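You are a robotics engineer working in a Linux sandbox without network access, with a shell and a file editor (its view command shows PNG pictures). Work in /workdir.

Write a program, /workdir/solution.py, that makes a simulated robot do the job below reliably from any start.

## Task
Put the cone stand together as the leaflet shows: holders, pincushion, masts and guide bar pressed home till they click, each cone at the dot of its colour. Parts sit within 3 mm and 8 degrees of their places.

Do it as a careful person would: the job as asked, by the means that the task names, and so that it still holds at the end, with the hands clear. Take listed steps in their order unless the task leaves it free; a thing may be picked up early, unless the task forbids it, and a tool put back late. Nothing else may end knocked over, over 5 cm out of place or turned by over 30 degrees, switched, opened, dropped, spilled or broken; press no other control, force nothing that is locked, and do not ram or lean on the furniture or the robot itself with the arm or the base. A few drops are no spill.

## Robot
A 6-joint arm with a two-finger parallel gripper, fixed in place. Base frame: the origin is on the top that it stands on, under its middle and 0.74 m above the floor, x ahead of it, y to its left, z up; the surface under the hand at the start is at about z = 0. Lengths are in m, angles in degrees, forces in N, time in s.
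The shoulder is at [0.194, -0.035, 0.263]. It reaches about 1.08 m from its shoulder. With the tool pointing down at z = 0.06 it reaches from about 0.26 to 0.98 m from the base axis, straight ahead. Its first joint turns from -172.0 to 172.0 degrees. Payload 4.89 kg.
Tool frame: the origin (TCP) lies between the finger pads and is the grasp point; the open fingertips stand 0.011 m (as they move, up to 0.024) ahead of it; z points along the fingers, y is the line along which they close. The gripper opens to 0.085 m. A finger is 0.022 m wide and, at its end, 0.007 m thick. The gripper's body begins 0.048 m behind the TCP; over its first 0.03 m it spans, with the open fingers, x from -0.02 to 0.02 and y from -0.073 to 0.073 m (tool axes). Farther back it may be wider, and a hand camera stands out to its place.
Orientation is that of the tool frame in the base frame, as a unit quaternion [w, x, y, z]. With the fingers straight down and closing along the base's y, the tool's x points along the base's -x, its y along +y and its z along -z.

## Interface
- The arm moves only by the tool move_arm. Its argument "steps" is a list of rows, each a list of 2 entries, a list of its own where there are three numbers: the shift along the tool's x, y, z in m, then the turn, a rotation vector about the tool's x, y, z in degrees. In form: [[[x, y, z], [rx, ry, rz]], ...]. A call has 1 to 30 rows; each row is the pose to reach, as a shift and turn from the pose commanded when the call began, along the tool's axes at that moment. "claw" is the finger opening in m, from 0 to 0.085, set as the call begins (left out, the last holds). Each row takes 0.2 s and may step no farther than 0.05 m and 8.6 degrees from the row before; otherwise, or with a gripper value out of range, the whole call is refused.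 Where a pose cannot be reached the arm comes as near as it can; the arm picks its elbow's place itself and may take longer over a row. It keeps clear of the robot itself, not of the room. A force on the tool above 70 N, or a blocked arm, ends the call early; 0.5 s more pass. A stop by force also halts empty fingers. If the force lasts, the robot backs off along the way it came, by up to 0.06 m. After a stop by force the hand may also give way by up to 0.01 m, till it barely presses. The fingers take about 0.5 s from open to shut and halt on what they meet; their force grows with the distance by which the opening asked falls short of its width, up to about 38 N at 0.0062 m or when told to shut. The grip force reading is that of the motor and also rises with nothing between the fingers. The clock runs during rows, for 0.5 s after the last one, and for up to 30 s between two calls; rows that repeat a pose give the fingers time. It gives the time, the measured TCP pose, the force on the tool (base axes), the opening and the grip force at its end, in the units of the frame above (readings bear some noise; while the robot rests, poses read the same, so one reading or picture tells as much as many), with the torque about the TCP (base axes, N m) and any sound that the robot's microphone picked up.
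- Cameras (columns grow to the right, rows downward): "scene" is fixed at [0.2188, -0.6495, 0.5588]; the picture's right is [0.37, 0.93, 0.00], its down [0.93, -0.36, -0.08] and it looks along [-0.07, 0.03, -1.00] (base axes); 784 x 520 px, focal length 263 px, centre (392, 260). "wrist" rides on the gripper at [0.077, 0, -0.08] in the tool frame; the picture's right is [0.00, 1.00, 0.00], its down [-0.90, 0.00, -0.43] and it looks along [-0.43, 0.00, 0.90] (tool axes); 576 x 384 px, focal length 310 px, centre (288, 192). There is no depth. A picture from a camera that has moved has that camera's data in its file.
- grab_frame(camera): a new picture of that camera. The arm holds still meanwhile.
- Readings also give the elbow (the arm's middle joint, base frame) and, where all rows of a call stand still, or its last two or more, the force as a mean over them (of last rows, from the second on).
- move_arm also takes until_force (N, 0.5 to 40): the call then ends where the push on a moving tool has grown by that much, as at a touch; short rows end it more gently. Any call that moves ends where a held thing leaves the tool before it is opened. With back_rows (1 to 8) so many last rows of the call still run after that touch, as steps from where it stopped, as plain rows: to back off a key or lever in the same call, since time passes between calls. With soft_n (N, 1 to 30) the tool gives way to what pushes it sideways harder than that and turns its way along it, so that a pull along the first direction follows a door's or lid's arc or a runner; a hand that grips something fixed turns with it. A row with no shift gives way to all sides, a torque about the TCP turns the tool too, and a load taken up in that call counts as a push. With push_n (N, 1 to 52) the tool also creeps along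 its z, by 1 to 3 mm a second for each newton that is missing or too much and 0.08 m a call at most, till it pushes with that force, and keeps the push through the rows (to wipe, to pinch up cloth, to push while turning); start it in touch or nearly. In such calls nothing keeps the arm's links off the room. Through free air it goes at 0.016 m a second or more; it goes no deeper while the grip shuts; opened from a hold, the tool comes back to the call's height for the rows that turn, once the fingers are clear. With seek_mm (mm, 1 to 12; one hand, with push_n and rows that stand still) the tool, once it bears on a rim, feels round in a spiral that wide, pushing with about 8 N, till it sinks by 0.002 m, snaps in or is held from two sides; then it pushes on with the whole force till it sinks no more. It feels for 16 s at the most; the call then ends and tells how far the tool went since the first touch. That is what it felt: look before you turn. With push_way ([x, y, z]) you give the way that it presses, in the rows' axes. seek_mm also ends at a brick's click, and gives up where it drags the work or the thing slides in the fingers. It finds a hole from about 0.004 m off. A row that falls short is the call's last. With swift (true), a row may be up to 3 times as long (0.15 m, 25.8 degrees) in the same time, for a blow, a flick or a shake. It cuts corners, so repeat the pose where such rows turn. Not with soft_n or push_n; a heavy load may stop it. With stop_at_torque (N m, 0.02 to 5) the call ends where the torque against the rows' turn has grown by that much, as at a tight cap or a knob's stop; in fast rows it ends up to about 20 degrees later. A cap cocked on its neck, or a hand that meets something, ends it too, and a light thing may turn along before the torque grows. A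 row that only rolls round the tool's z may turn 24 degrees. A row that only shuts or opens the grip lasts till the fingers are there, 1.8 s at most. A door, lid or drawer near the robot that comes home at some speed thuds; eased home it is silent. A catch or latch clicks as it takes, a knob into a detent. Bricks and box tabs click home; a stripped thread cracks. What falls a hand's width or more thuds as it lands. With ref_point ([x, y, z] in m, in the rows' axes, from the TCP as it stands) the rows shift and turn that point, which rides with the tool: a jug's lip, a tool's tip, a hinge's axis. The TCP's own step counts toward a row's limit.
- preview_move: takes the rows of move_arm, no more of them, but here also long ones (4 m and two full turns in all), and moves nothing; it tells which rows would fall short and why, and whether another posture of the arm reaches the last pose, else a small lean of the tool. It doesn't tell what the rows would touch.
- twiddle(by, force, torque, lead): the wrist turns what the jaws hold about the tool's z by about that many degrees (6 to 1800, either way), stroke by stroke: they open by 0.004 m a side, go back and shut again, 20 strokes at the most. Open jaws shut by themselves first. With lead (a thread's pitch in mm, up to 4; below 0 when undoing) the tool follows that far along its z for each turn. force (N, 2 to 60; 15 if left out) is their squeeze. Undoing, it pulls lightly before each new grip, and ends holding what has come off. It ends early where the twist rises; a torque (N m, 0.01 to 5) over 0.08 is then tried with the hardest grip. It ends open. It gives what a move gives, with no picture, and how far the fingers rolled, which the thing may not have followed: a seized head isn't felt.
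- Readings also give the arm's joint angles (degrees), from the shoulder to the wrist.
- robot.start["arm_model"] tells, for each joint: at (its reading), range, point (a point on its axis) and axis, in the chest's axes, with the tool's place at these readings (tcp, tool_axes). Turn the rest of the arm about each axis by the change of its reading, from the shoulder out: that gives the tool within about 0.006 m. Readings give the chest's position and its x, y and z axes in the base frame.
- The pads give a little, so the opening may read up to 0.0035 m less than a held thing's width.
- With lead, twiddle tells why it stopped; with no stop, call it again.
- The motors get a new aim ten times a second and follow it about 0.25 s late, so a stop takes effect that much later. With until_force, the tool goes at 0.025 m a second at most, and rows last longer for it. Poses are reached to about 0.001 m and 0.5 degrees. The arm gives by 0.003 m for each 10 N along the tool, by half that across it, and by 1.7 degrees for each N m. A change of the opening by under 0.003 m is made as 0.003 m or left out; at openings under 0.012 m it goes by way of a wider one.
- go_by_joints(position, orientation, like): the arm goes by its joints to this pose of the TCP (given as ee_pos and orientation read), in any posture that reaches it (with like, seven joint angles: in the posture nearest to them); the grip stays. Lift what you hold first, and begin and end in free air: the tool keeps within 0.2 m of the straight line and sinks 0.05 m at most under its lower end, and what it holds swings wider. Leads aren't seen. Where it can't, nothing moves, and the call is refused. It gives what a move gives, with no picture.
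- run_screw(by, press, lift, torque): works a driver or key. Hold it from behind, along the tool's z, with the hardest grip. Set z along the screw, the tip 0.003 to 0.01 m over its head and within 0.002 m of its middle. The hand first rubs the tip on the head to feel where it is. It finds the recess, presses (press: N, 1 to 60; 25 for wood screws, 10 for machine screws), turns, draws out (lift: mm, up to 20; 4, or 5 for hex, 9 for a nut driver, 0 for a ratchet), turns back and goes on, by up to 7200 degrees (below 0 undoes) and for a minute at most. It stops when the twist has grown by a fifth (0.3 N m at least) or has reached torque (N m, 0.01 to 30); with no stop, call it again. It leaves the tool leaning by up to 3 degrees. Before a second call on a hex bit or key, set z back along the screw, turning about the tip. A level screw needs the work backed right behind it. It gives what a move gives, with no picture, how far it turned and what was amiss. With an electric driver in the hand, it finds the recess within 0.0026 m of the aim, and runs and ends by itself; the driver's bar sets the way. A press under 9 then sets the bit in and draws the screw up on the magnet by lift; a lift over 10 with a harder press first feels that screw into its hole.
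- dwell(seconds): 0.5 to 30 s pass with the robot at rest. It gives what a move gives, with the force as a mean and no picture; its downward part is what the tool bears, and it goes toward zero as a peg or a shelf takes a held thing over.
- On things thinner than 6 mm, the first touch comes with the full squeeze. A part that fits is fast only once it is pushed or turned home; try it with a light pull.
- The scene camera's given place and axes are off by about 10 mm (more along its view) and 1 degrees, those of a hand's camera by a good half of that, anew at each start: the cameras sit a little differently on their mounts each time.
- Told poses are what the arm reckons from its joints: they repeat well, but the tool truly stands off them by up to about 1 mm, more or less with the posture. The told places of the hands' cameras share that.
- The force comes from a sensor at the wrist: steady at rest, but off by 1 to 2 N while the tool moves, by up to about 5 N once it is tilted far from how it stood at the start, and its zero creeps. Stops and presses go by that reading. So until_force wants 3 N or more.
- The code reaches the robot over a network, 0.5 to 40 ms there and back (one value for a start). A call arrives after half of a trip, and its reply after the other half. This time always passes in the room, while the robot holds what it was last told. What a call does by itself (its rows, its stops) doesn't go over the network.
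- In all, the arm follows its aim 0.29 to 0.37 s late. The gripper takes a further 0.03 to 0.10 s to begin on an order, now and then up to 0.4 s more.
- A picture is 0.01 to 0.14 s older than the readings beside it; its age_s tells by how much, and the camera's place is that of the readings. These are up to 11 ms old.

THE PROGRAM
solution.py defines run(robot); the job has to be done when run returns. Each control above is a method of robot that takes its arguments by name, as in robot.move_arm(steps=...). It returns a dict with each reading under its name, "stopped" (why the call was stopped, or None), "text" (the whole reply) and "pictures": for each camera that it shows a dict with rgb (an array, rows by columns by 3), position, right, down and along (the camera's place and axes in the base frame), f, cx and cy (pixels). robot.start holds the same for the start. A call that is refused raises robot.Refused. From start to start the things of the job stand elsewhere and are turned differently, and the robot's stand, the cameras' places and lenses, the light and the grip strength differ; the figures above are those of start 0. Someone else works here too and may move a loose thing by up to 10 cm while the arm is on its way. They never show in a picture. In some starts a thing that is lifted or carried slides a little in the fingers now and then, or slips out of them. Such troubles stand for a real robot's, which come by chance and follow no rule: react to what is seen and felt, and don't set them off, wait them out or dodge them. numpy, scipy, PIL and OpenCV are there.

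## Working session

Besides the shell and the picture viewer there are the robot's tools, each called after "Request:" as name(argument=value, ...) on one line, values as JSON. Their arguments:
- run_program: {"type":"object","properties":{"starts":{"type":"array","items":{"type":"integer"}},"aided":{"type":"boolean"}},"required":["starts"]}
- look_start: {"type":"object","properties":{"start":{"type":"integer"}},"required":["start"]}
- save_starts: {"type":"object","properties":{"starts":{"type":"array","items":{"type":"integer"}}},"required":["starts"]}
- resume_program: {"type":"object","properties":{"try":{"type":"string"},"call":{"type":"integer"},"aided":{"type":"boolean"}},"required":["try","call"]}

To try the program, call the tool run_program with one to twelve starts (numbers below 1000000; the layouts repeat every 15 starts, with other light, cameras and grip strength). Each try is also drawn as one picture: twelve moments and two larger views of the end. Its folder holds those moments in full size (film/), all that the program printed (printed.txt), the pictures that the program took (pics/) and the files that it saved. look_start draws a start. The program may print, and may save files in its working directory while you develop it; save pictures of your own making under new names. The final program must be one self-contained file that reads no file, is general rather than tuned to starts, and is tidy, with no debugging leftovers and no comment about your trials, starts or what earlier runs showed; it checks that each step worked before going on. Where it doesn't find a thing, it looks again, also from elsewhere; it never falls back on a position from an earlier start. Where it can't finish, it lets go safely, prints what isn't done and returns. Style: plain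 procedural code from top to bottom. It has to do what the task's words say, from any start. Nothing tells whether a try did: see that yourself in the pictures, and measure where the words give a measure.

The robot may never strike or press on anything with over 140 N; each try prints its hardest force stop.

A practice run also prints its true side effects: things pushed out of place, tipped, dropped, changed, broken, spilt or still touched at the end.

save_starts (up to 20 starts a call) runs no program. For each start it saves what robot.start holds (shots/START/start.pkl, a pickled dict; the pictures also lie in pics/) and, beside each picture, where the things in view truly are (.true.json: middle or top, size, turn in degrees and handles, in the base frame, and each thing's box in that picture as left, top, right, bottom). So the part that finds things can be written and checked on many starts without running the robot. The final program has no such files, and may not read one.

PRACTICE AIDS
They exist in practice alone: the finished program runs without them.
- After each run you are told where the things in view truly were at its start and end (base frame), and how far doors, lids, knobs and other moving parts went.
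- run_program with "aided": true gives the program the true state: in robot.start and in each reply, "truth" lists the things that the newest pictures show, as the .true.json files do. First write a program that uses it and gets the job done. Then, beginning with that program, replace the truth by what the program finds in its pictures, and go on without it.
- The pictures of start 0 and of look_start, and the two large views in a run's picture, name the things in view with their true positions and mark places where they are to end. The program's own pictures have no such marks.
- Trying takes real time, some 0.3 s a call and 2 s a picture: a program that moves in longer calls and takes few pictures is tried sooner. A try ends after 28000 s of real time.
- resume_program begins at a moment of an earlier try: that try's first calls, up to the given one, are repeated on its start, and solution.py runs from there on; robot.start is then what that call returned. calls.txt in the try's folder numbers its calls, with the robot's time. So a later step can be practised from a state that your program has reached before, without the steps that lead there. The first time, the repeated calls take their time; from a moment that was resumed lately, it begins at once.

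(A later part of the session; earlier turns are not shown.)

View /workdir/tmp/sc0.png

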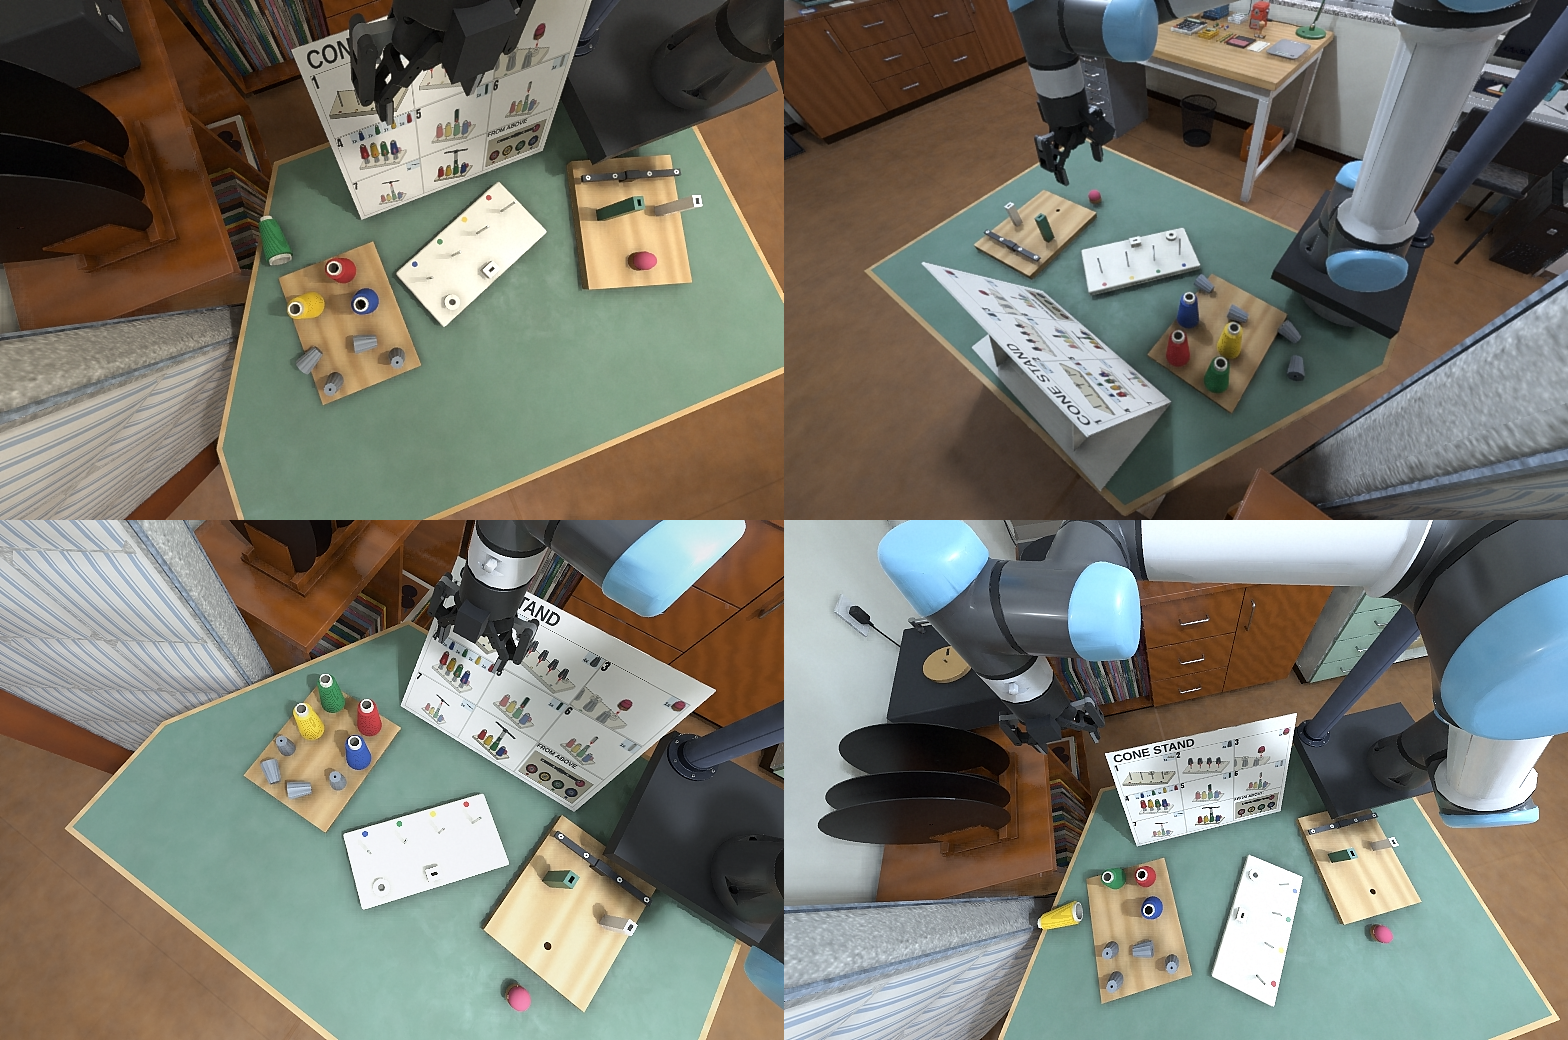

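View /workdir/tmp/sc1.png

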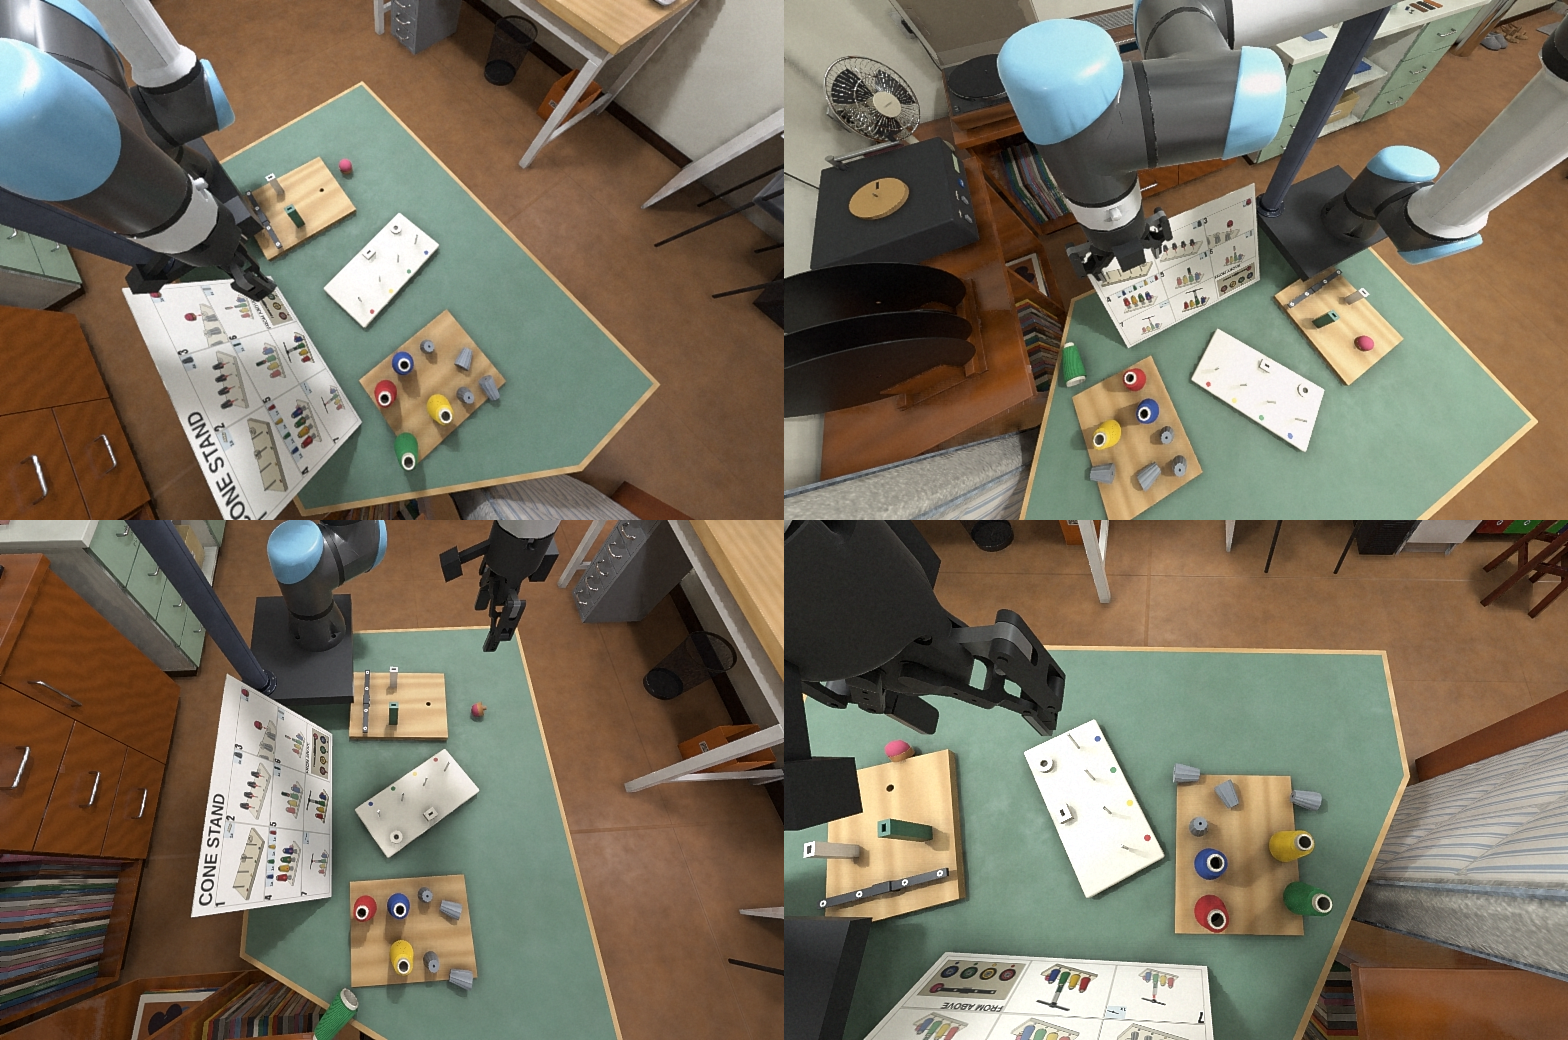

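View /workdir/tmp/sc2.png

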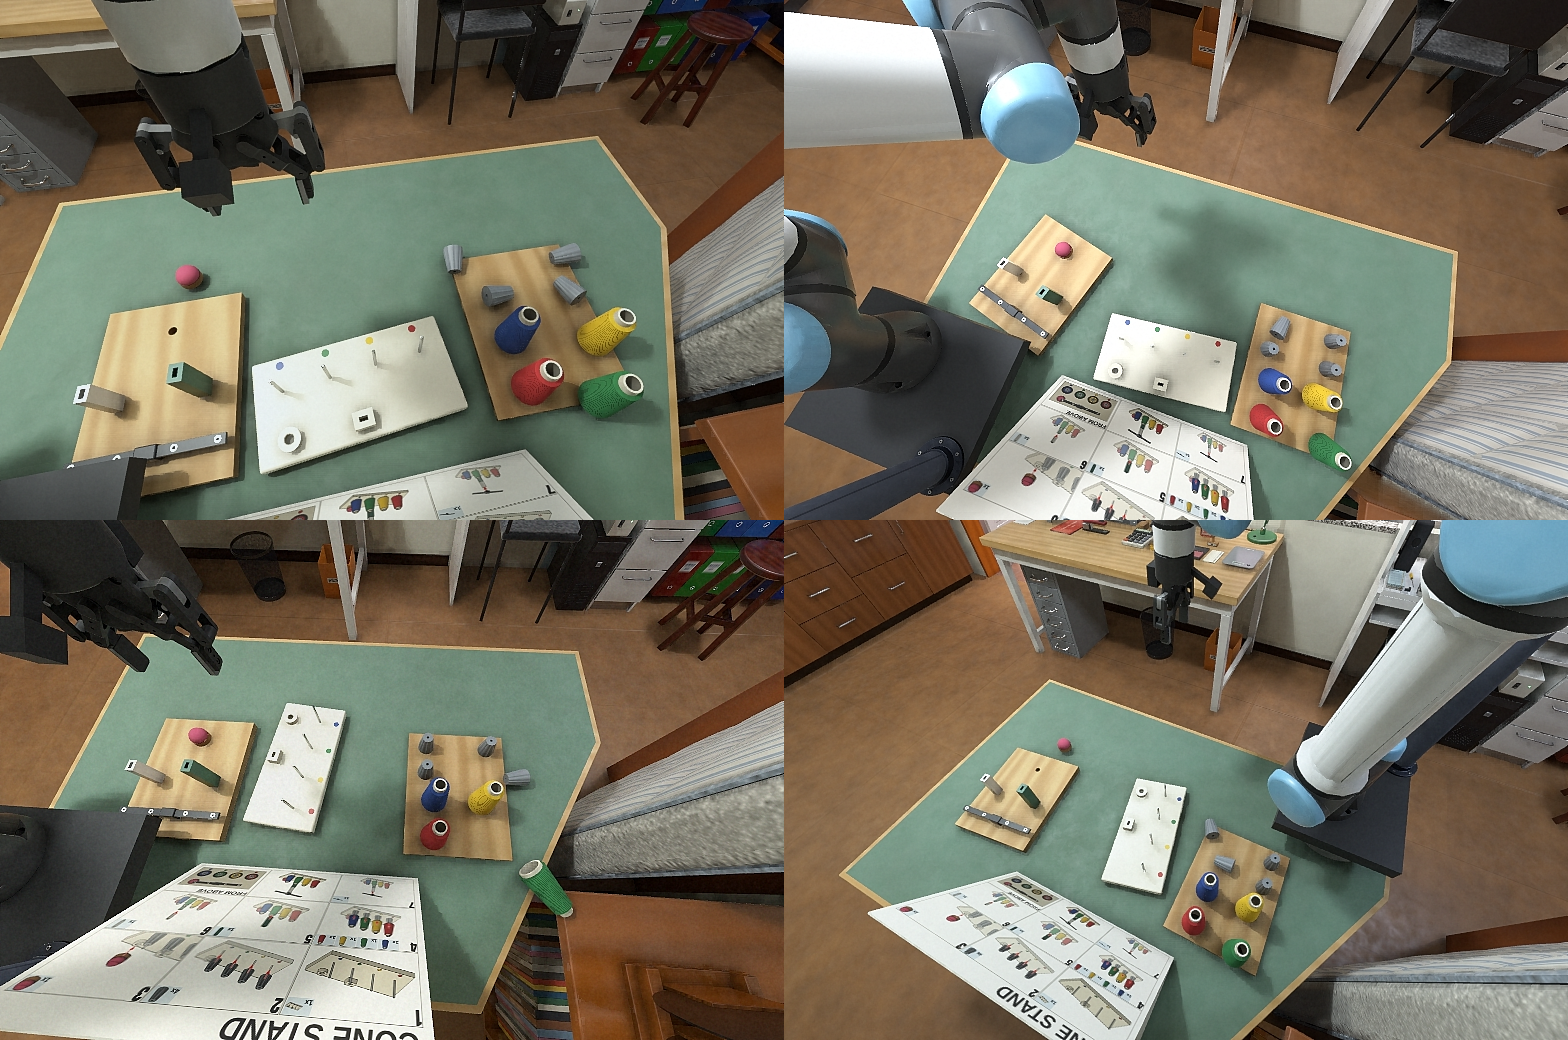

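View /workdir/tmp/sc3.png

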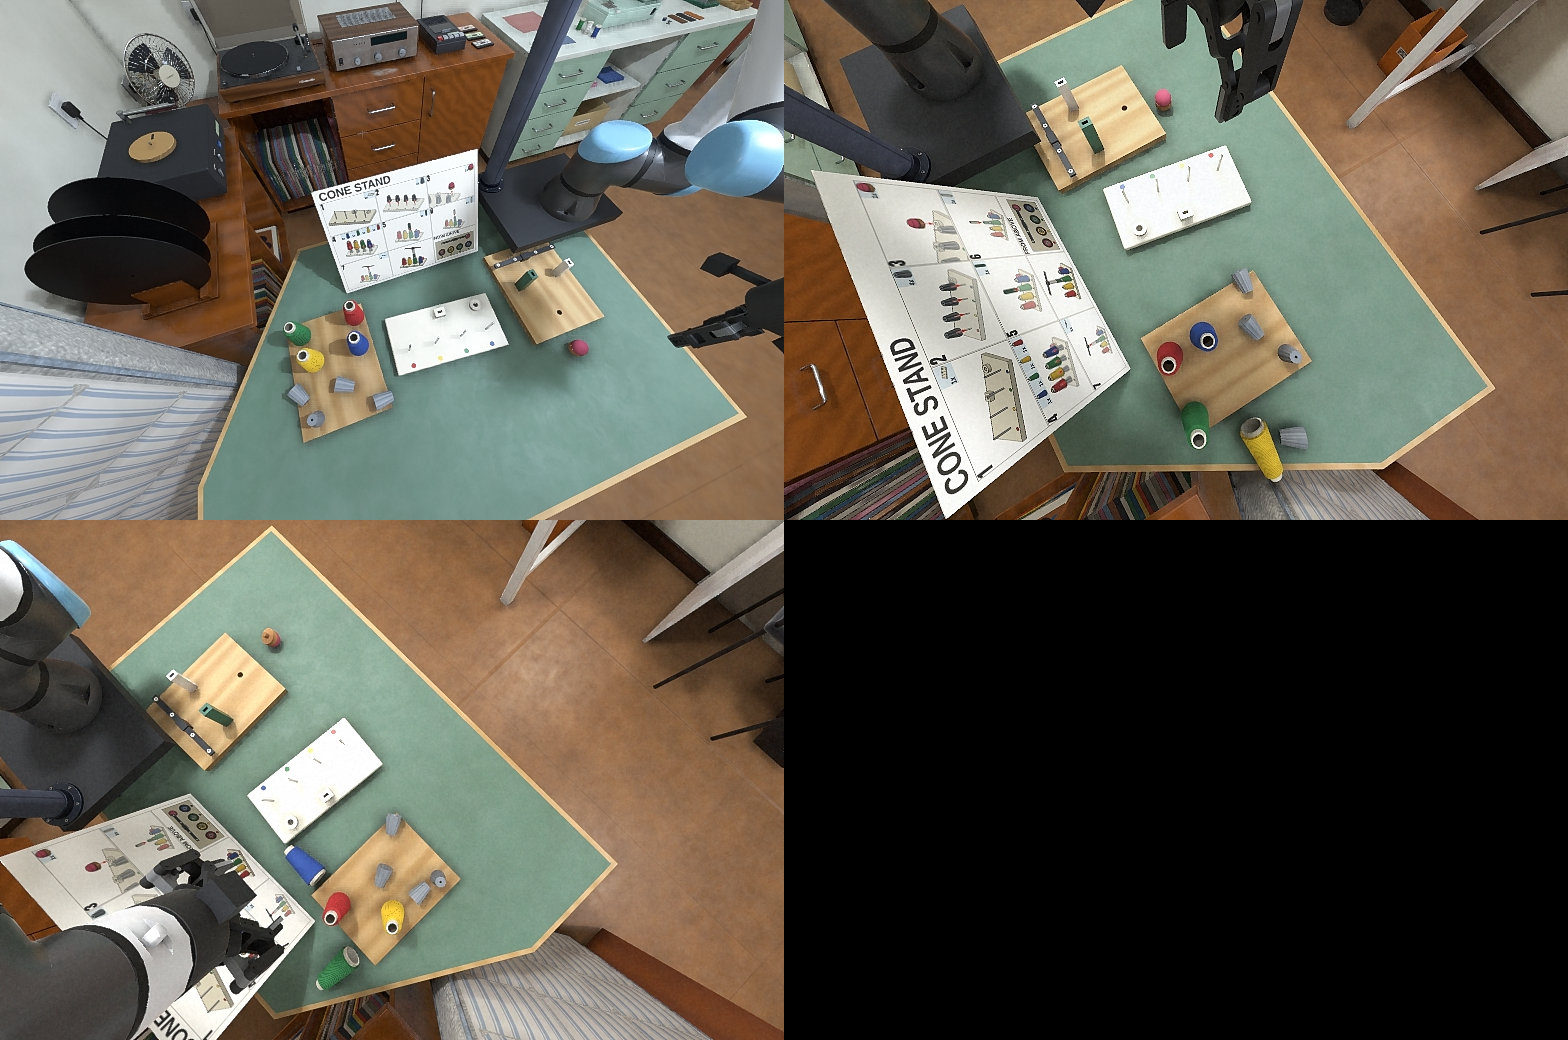

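```bash
cd /workdir; mkdir -p dev; cat > dev/lib0.py <<'EOF'
import numpy as np, pickle, time
from scipy.spatial.transform import Rotation as Rot
S = {}
def quat_R(q): return Rot.from_quat([q[1], q[2], q[3], q[0]]).as_matrix()
def R_quat(R):
    q = Rot.from_matrix(R).as_quat(); return [float(q[3]), float(q[0]), float(q[1]), float(q[2])]
def unit(v): v = np.asarray(v, float); return v / np.linalg.norm(v)
def Rz(a): return Rot.from_euler('z', a, degrees=True).as_matrix()
def Ry(a): return Rot.from_euler('y', a, degrees=True).as_matrix()
def Rx(a): return Rot.from_euler('x', a, degrees=True).as_matrix()
DOWN = np.diag([-1., 1., -1.])
def init(robot):
    S['robot'] = robot; S['r'] = robot.start
    S['p'] = np.array(robot.start['ee_pos']); S['R'] = quat_R(robot.start['orientation']); S['n'] = 0; S['log'] = []
def rows_to(p, R, step=0.045, turn=8.0):
    d = S['R'].T @ (np.asarray(p) - S['p']); rv = Rot.from_matrix(S['R'].T @ R).as_rotvec(degrees=True)
    n = max(1, int(np.ceil(max(np.linalg.norm(d) / step, np.linalg.norm(rv) / turn))))
    return [[(d * k / n).tolist(), (rv * k / n).tolist()] for k in range(1, n + 1)]
def move(p, R=None, step=0.045, turn=8.0, hold=0, quiet=False, **kw):
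    R = S['R'] if R is None else R
    while True:
        rows = rows_to(p, R, step, turn)
        last = len(rows) + hold <= 30
        rows = rows + [rows[-1]] * hold if last else rows[:25]
        r = S['robot'].move_arm(steps=rows, **kw); S['r'] = r
        S['p'] = S['p'] + S['R'] @ np.array(rows[-1][0]); S['R'] = S['R'] @ Rot.from_rotvec(rows[-1][1], degrees=True).as_matrix()
        e = np.array(r['ee_pos']) - S['p']
        if not quiet: print('move', np.round(S['p'], 4), 'err', np.round(e * 1000, 1), 'F', r['wrist_force'], 'w', r['grip_width'], r['grasp_force'], 'j', r['joint angles'], r['stopped'], r.get('sound'), list(r['pictures']))
        if r['stopped'] or np.linalg.norm(e) > 0.01:
            print(r['text'])
            S['p'] = np.array(r['ee_pos']); S['R'] = quat_R(r['orientation']); return r
        if last: return r
def snap(name, cam='wrist'):
    r = S['robot'].grab_frame(camera=cam)
    S['log'].append((name, r)); pickle.dump(S['log'], open('log.pkl', 'wb'))
    return r
CAM = np.array([0.077, 0, -0.08])
def look_pose(target, az, el, dist):
    """camera looks at target, heading az (deg), pitched el below horizontal"""
    R = Rz(az) @ Ry(-(64.46 - el)) @ DOWN
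    al = R @ np.array([-0.4312, 0, 0.9023])
    return np.asarray(target) - al * dist - R @ CAM, R
EOF
cat > dev/e1.py <<'EOF'
def run(robot):
    init(robot)
    print(robot.start.keys()); print(robot.start.get('truth'))
    print([m for m in dir(robot) if not m.startswith('_')])
    r = move([0.3, -0.48, 0.33]); print(r['text']); print(r.keys())
    R = Rz(-90) @ DOWN
    move([0.3, -0.48, 0.33], R)
    print(robot.preview_move(steps=[[[0, 0, 0], [0, 0, 90]]]))
    print(robot.preview_move(steps=[[[0, 0, 0], [0, 0, -90]]]))
    move([0.3, -0.48, 0.33], Rz(0) @ DOWN)
    move([0.3, -0.48, 0.33], Rz(90) @ DOWN)
    move([0.3, -0.48, 0.33], Rz(-0) @ DOWN)
    move([0.3, -0.48, 0.33], Rz(-90) @ DOWN)
    for nm, t, az, el, d in [('leaf', [0.0, -0.456, 0.13], -180, 45, 0.36), ('leaf1', [0.0, -0.56, 0.17], -180, 45, 0.23), ('leaf2', [0.0, -0.38, 0.17], -180, 45, 0.23),
                             ('leaf3', [0.04, -0.38, 0.08], -180, 55, 0.22), ('leaf4', [0.04, -0.56, 0.08], -180, 55, 0.22)]:
        p, R = look_pose(t, az, el, d)
        move(p, R); snap(nm)
    move([0.3, -0.48, 0.33], Rz(-90) @ DOWN)
    for nm, t, az, el, d in [('base', [0.222, -0.48, 0.02], -70, 64, 0.28), ('base2', [0.222, -0.48, 0.02], -70, 85, 0.24), ('hold', [0.33, -0.75, 0.02], -90, 64, 0.18)]:
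        p, R = look_pose(t, az, el, d)
        move(p, R); snap(nm)
EOF
cat dev/lib0.py dev/e1.py > solution.py
```

```text
(no output)
```

Request:
run_program(starts=[0], aided=true)

```text
start 0: the program ran to its end; ended at 34 s after 25 calls; force stops 0; side effects: none; picture: runs/003_start0/film.png
truly, at the start (base frame, m): cone stand base middle [0.222, -0.48, 0.042], turned -69.0 degrees; red overlock cone middle [0.161, -0.738, 0.058], turned 78.0 degrees; yellow overlock cone middle [0.202, -0.822, 0.058], turned 157.0 degrees; green overlock cone middle [0.049, -0.848, 0.022], turned 93.0 degrees; blue overlock cone middle [0.235, -0.717, 0.058], turned 180.0 degrees; cone holder middle [0.36, -0.831, 0.031], turned -180.0 degrees; cone holder middle [0.36, -0.699, 0.031], turned 180.0 degrees; cone holder middle [0.3, -0.857, 0.024], turned 61.0 degrees; cone holder middle [0.31, -0.746, 0.024], turned 80.0 degrees; green lower mast middle [0.247, -0.201, 0.055], turned 163.0 degrees; white upper mast middle [0.283, -0.087, 0.048], turned 163.0 degrees; thread guide bar middle [0.194, -0.122, 0.024], turned 73.0 degrees; pink pincushion middle [0.361, -0.174, 0.03], turned 163.0 degrees; cone stand leaflet middle [-0.024, -0.456, 0.133], turned 90.0 degrees; cone board middle [0.26, -0.765, 0.005], turned 90.0 degrees
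truly, at the end (base frame, m): cone stand base middle [0.222, -0.48, 0.042], turned -69.0 degrees; yellow overlock cone middle [0.202, -0.822, 0.058], turned 157.0 degrees; green overlock cone middle [0.049, -0.848, 0.022], turned 93.0 degrees; blue overlock cone middle [0.235, -0.717, 0.058], turned 180.0 degrees; cone holder middle [0.36, -0.831, 0.031], turned -180.0 degrees; cone holder middle [0.36, -0.699, 0.031], turned 180.0 degrees; cone holder middle [0.3, -0.857, 0.024], turned 61.0 degrees; cone holder middle [0.31, -0.746, 0.024], turned 80.0 degrees; green lower mast middle [0.247, -0.201, 0.055], turned 163.0 degrees; white upper mast middle [0.283, -0.087, 0.048], turned 163.0 degrees; thread guide bar middle [0.194, -0.122, 0.024], turned 73.0 degrees; pink pincushion middle [0.361, -0.174, 0.03], turned 163.0 degrees; cone board middle [0.26, -0.765, 0.005], turned 90.0 degrees
163.0, 'tilt': 0, 'foot_top_z': [0.006, 0.089]}, {'name': 'thread guide bar', 'centre': [0.194, -0.122, 0.024], 'size': [0.2, 0.018, 0.035], 'yaw': 73.0, 'tilt': 0, 'foot_top_z': [0.006, 0.041]}, {'name': 'pink pincushion', 'centre': [0.361, -0.174, 0.03], 'size': [0.038, 0.038, 0.041], 'yaw': 163.0, 'tilt': 0, 'foot_top_z': [0.009, 0.05]}, {'name': 'cone stand leaflet', 'centre': [-0.024, -0.456, 0.133], 'size': [0.42, 0.193, 0.265], 'yaw': 90.0, 'tilt': 0, 'foot_top_z': [0.0, 0.265]}, {'name': 'cone board', 'centre': [0.26, -0.765, 0.005], 'size': [0.21, 0.27, 0.009], 'yaw': 90.0, 'tilt': 0, 'foot_top_z': [0.0, 0.009]}], 'pictures': {}}
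move [ 0.3  -0.48  0.33] err [ 0.4 -0.2  0.1] F [-1.0, 0.5, -0.9] w 0.0852 0.0 j [-77.9, 6.0, 0.0, 100.8, 106.8, 89.9, -78.2] None None []
move [ 0.3  -0.48  0.33] err [ 0.4 -0.2 -0.1] F [-0.9, 0.6, -1.1] w 0.0852 0.1 j [-77.9, 6.2, 0.0, 100.7, 106.7, 90.0, -168.0] None None []
move [ 0.3  -0.48  0.33] err [ 0.2 -0.5 -0.3] F [-0.6, 1.0, -1.2] w 0.0852 0.0 j [-77.9, 6.0, 0.0, 100.9, 107.0, 89.9, -77.9] None None []
move [ 0.3  -0.48  0.33] err [-0.3  0.  -0.1] F [-0.9, 0.8, -0.9] w 0.0852 0.1 j [-77.9, 6.0, 0.0, 100.8, 106.9, 90.1, 12.3] None None []
move [ 0.1553 -0.456   0.3348] err [-0.   0.3  0.2] F [-1.1, 0.4, -1.1] w 0.0852 0.1 j [-84.9, -0.4, 0.0, 108.5, 106.3, 109.3, 95.5] None None []
move [ 0.0634 -0.56    0.2829] err [-0.4  0.3 -0.2] F [-0.6, 0.5, -0.8] w 0.0852 0.1 j [-95.3, 13.1, 0.0, 102.4, 117.2, 109.3, 84.5] None None []
move [ 0.0634 -0.38    0.2829] err [-0.2  0.4 -0.2] F [-0.6, 0.0, -0.8] w 0.0852 0.1 j [-97.8, -11.9, 0.0, 128.1, 119.2, 109.2, 81.7] None None []
move [ 0.0771 -0.38    0.194 ] err [ 0.2 -0.1  0.3] F [-1.0, -0.3, -0.8] w 0.0852 0.1 j [-101.8, -4.8, 0.0, 135.7, 132.8, 99.3, 78.0] None None []
move [ 0.0771 -0.56    0.194 ] err [-0.4 -0.1  0. ] F [-1.0, 1.9, -1.1] w 0.0852 0.1 j [-98.0, 18.4, 0.0, 108.5, 128.0, 99.4, 81.9] None None []
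move [ 0.3  -0.48  0.33] err [0.  0.7 0.1] F [-1.5, 1.0, -1.7] w 0.0852 0.1 j [-77.9, 6.0, 0.0, 100.8, 106.7, 89.9, 11.9] None None []
move [ 0.2066 -0.4376  0.1923] err [-0.5 -0.2  0.1] F [-0.6, 0.7, -0.2] w 0.0852 0.1 j [-88.6, 5.3, 0.0, 124.8, 130.6, 89.8, -18.6] None None []
move [ 0.2299 -0.5017  0.1572] err [-0.  -0.3 -0.2] F [-1.0, 0.3, -0.2] w 0.0852 0.0 j [-83.7, 26.1, 0.0, 99.3, 105.3, 94.9, -12.7] None None []
move [ 0.33   -0.7487  0.1024] err [0.1 0.2 0.2] F [-0.3, 1.0, -0.6] w 0.0852 0.1 j [-79.8, 52.1, 0.0, 65.1, 117.3, 90.2, 10.3] None None []
```

```bash
cd /workdir; ls -R runs/003_start0 | head -80; cut -c1-900 runs/003_start0/printed.txt | head -60; cat runs/003_start0/calls.txt | cut -c1-200
```

```text
runs/003_start0:
calls.txt
film
film.png
log.pkl
pics
printed.txt
solution.py

runs/003_start0/film:
00_0s.png
01_5s.png
02_5s.png
03_11s.png
04_11s.png
05_17s.png
06_17s.png
07_24s.png
08_24s.png
09_29s.png
10_29s.png
11_34s.png

runs/003_start0/pics:
000_scene.json
000_scene.png
000_wrist.json
000_wrist.png
013_wrist.json
013_wrist.png
015_wrist.json
015_wrist.png
018_wrist.json
018_wrist.png
020_wrist.json
020_wrist.png
022_wrist.json
022_wrist.png
026_wrist.json
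026_wrist.png
028_wrist.json
028_wrist.png
030_wrist.json
030_wrist.png
dict_keys(['stopped', 'text', 'time_s', 'ee_pos', 'orientation', 'wrist_force', 'wrist_torque', 'grip_width', 'grasp_force', 'joint angles', 'elbow', 'chest position', 'chest axes', 'truth', 'pictures', 'arm_model'])
[{'name': 'cone stand base', 'centre': [0.222, -0.48, 0.042], 'size': [0.29, 0.145, 0.084], 'yaw': -69.0, 'tilt': 0, 'foot_top_z': [0.0, 0.084]}, {'name': 'red overlock cone', 'centre': [0.161, -0.738, 0.058], 'size': [0.052, 0.052, 0.098], 'yaw': 78.0, 'tilt': 0, 'foot_top_z': [0.009, 0.107]}, {'name': 'yellow overlock cone', 'centre': [0.202, -0.822, 0.058], 'size': [0.052, 0.052, 0.098], 'yaw': 157.0, 'tilt': 0, 'foot_top_z': [0.009, 0.107]}, {'name': 'green overlock cone', 'centre': [0.049, -0.848, 0.022], 'size': [0.052, 0.052, 0.098], 'yaw': 93.0, 'tilt': 96, 'foot_top_z': [-0.013, 0.056]}, {'name': 'blue overlock cone', 'centre': [0.235, -0.717, 0.058], 'size': [0.052, 0.052, 0.098], 'yaw': 180.0, 'tilt': 0, 'foot_top_z': [0.009, 0.107]}, {'name': 'cone holder', 'centre': [0.36, -0.831, 0.031], 'size': [0.034, 0.034, 0.044], 'yaw': -180.0, 'tilt': 0, 'foot_top_z': [0.009, 0.053]},
['Refused', 'start']
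move [ 0.3  -0.48  0.33] err [0.6 0.1 0.4] F [-0.9, 0.4, -1.5] w 0.0852 0.2 j [-77.8, 6.0, 0.0, 100.7, 106.8, 90.1, -77.8] None None []
time_s: 2.0
ee_pos: [0.3006, -0.4799, 0.3304]
orientation: [-0.001, 0.0, 1.0, 0.0]
wrist_force: [-0.9, 0.4, -1.5]
wrist_torque: [-0.06, -0.15, 0.01]
grip_width: 0.0852
grasp_force: 0.2
joint angles: [-77.8, 6.0, 0.0, 100.7, 106.8, 90.1, -77.8]
elbow: [0.0761, -0.0422, 0.686]
joints allow a turn about the tool's z of: [250.0, -90.0]
chest position: [0.0001, 0.0001, 0.2631]
chest axes: [[1.0, 0.0001, 0.0], [-0.0001, 1.0, 0.0], [0.0, 0.0, 1.0]]
dict_keys(['stopped', 'text', 'time_s', 'ee_pos', 'orientation', 'wrist_force', 'wrist_torque', 'grip_width', 'grasp_force', 'joint angles', 'elbow', "joints allow a turn about the tool's z of", 'chest position', 'chest axes', 'truth', 'pictures'])
move [ 0.3  -0.48  0.33] err [ 0.4 -0.1  0.3] F [-1.0, 0.4, -0.9] w 0.0852 0.2 j [-77.8, 6.1, 0.0, 100.8, 106.8, 90.1, 12.1] None None []
{'stopped': None, 'text': 'every row is in reach', 'every row is in reach': '', 'truth': [{'name': 'cone stand base', 'centre': [0.222, -0.48, 0.042], 'size': [0.29, 0.145, 0.084], 'yaw': -69.0, 'tilt': 0, 'foot_top_z': [0.0, 0.084]}, {'name': 'red overlock cone', 'centre': [0.161, -0.738, 0.058], 'size': [0.052, 0.052, 0.098], 'yaw': 78.0, 'tilt': 0, 'foot_top_z': [0.009, 0.107]}, {'name': 'yellow overlock cone', 'centre': [0.202, -0.822, 0.058], 'size': [0.052, 0.052, 0.098], 'yaw': 157.0, 'tilt': 0, 'foot_top_z': [0.009, 0.107]}, {'name': 'green overlock cone', 'centre': [0.049, -0.848, 0.022], 'size': [0.052, 0.052, 0.098], 'yaw': 93.0, 'tilt': 96, 'foot_top_z': [-0.013, 0.056]}, {'name': 'blue overlock cone', 'centre': [0.235, -0.717, 0.058], 'size': [0.052, 0.052, 0.098], 'yaw': 180.0, 'tilt': 0, 'foot_top_z': [0.009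, 0.107]}, {'name': 'cone holder', 'centre': [0.36, -0.831, 0.031]
{'stopped': None, 'text': 'every row is in reach', 'every row is in reach': '', 'truth': [{'name': 'cone stand base', 'centre': [0.222, -0.48, 0.042], 'size': [0.29, 0.145, 0.084], 'yaw': -69.0, 'tilt': 0, 'foot_top_z': [0.0, 0.084]}, {'name': 'red overlock cone', 'centre': [0.161, -0.738, 0.058], 'size': [0.052, 0.052, 0.098], 'yaw': 78.0, 'tilt': 0, 'foot_top_z': [0.009, 0.107]}, {'name': 'yellow overlock cone', 'centre': [0.202, -0.822, 0.058], 'size': [0.052, 0.052, 0.098], 'yaw': 157.0, 'tilt': 0, 'foot_top_z': [0.009, 0.107]}, {'name': 'green overlock cone', 'centre': [0.049, -0.848, 0.022], 'size': [0.052, 0.052, 0.098], 'yaw': 93.0, 'tilt': 96, 'foot_top_z': [-0.013, 0.056]}, {'name': 'blue overlock cone', 'centre': [0.235, -0.717, 0.058], 'size': [0.052, 0.052, 0.098], 'yaw': 180.0, 'tilt': 0, 'foot_top_z': [0.009, 0.107]}, {'name': 'cone holder', 'centre': [0.36, -0.831, 0.031]
move [ 0.3  -0.48  0.33] err [ 0.4 -0.2  0.1] F [-1.0, 0.5, -0.9] w 0.0852 0.0 j [-77.9, 6.0, 0.0, 100.8, 106.8, 89.9, -78.2] None None []
move [ 0.3  -0.48  0.33] err [ 0.4 -0.2 -0.1] F [-0.9, 0.6, -1.1] w 0.0852 0.1 j [-77.9, 6.2, 0.0, 100.7, 106.7, 90.0, -168.0] None None []
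move [ 0.3  -0.48  0.33] err [ 0.2 -0.5 -0.3] F [-0.6, 1.0, -1.2] w 0.0852 0.0 j [-77.9, 6.0, 0.0, 100.9, 107.0, 89.9, -77.9] None None []
move [ 0.3  -0.48  0.33] err [-0.3  0.  -0.1] F [-0.9, 0.8, -0.9] w 0.0852 0.1 j [-77.9, 6.0, 0.0, 100.8, 106.9, 90.1, 12.3] None None []
move [ 0.1553 -0.456   0.3348] err [-0.   0.3  0.2] F [-1.1, 0.4, -1.1] w 0.0852 0.1 j [-84.9, -0.4, 0.0, 108.5, 106.3, 109.3, 95.5] None None []
move [ 0.0634 -0.56    0.2829] err [-0.4  0.3 -0.2] F [-0.6, 0.5, -0.8] w 0.0852 0.1 j [-95.3, 13.1, 0.0, 102.4, 117.2, 109.3, 84.5] None None []
move [ 0.0634 -0.38    0.2829] err [-0.2  0.4 -0.2] F [-0.6, 0.0, -0.8] w 0.0852 0.1 j [-97.8, -11.9, 0.0, 128.1, 119.2, 109.2, 81.7] None None []
move [ 0.0771 -0.38    0.194 ] err [ 0.2 -0.1  0.3] F [-1.0, -0.3, -0.8] w 0.0852 0.1 j [-101.8, -4.8, 0.0, 135.7, 132.8, 99.3, 78.0] None None []
move [ 0.0771 -0.56    0.194 ] err [-0.4 -0.1  0. ] F [-1.0, 1.9, -1.1] w 0.0852 0.1 j [-98.0, 18.4, 0.0, 108.5, 128.0, 99.4, 81.9] None None []
move [ 0.3  -0.48  0.33] err [0.  0.7 0.1] F [-1.5, 1.0, -1.7] w 0.0852 0.1 j [-77.9, 6.0, 0.0, 100.8, 106.7, 89.9, 11.9] None None []
move [ 0.2066 -0.4376  0.1923] err [-0.5 -0.2  0.1] F [-0.6, 0.7, -0.2] w 0.0852 0.1 j [-88.6, 5.3, 0.0, 124.8, 130.6, 89.8, -18.6] None None []
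move [ 0.2299 -0.5017  0.1572] err [-0.  -0.3 -0.2] F [-1.0, 0.3, -0.2] w 0.0852 0.0 j [-83.7, 26.1, 0.0, 99.3, 105.3, 94.9, -12.7] None None []
move [ 0.33   -0.7487  0.1024] err [0.1 0.2 0.2] F [-0.3, 1.0, -0.6] w 0.0852 0.1 j [-79.8, 52.1, 0.0, 65.1, 117.3, 90.2, 10.3] None None []
1 2.0 s move_arm
2 5.1 s move_arm
3 5.1 s preview_move
4 5.1 s preview_move
5 8.2 s move_arm
6 11.2 s move_arm
7 14.3 s move_arm
8 17.3 s move_arm
9 20.4 s move_arm
10 20.4 s grab_frame
11 21.9 s move_arm
12 21.9 s grab_frame
13 23.5 s move_arm
14 23.6 s grab_frame
15 24.6 s move_arm
16 24.6 s grab_frame
17 26.3 s move_arm
18 26.3 s grab_frame
19 29.4 s move_arm
20 30.8 s move_arm
21 30.9 s grab_frame
22 32.1 s move_arm
23 32.1 s grab_frame
24 34.2 s move_arm
25 34.2 s grab_frame
```

View /workdir/runs/003_start0/film.png

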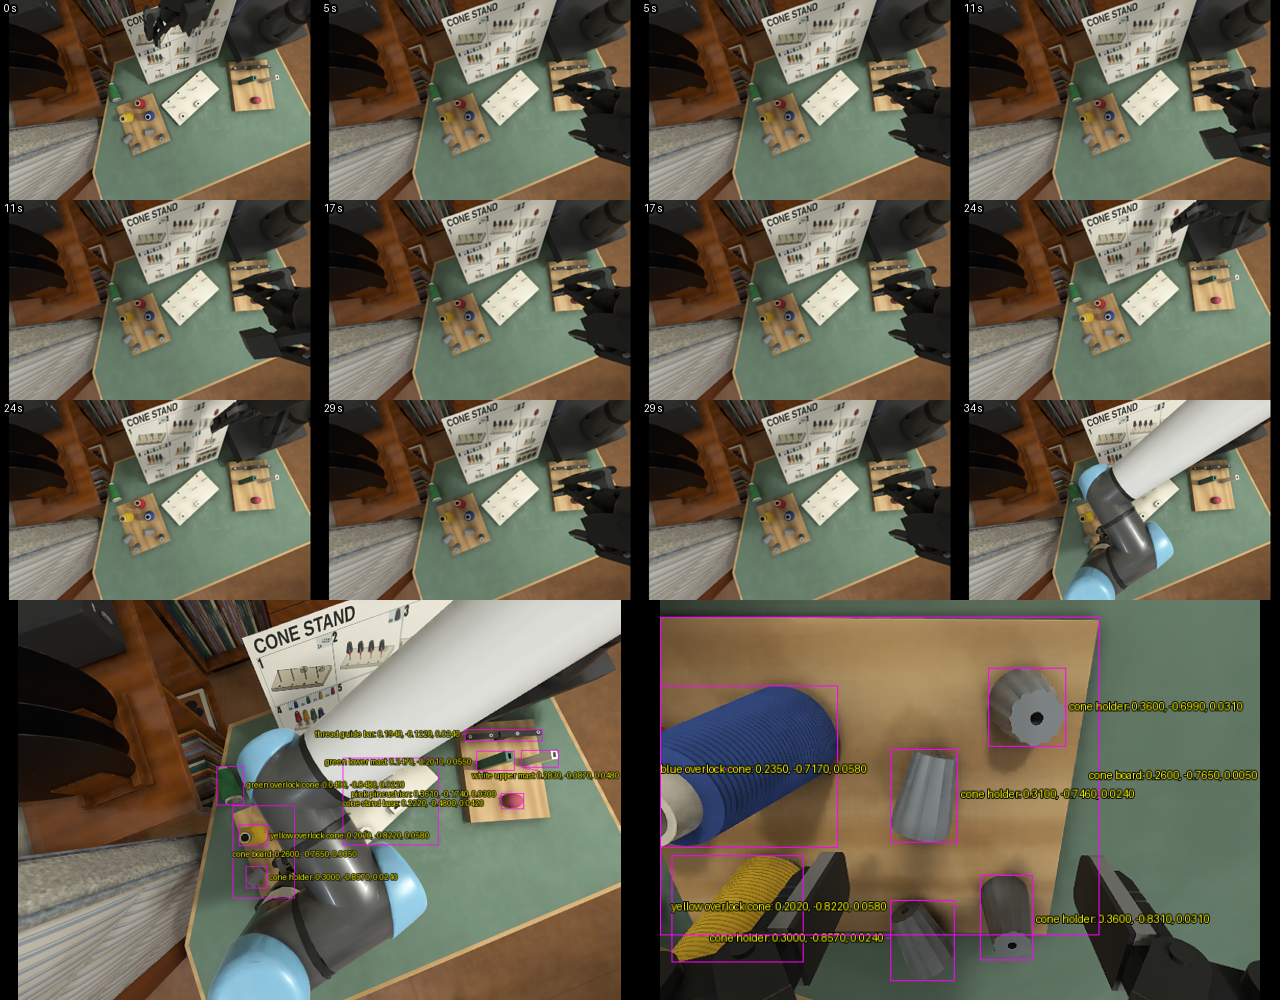

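```bash
cd /workdir; cat > dev/mont.py <<'EOF'
import sys
from PIL import Image
out, sc, cols = sys.argv[1], float(sys.argv[2]), int(sys.argv[3]); fs = sys.argv[4:]
ims = [Image.open(f).convert('RGB') for f in fs]
ims = [i.resize((int(i.width*sc), int(i.height*sc)), Image.LANCZOS) for i in ims]
w = max(i.width for i in ims); h = max(i.height for i in ims)
W = Image.new('RGB', (w*cols, h*((len(ims)+cols-1)//cols)))
for k, i in enumerate(ims): W.paste(i, (k % cols*w, k//cols*h))
W.save(out)
EOF
P=runs/003_start0/pics; python3 dev/mont.py tmp/a.png 1.5 2 $P/015_wrist.png $P/018_wrist.png $P/022_wrist.png $P/020_wrist.png; python3 dev/mont.py tmp/b.png 1.5 2 $P/013_wrist.png $P/026_wrist.png $P/028_wrist.png $P/030_wrist.png
```

```text
(no output)
```

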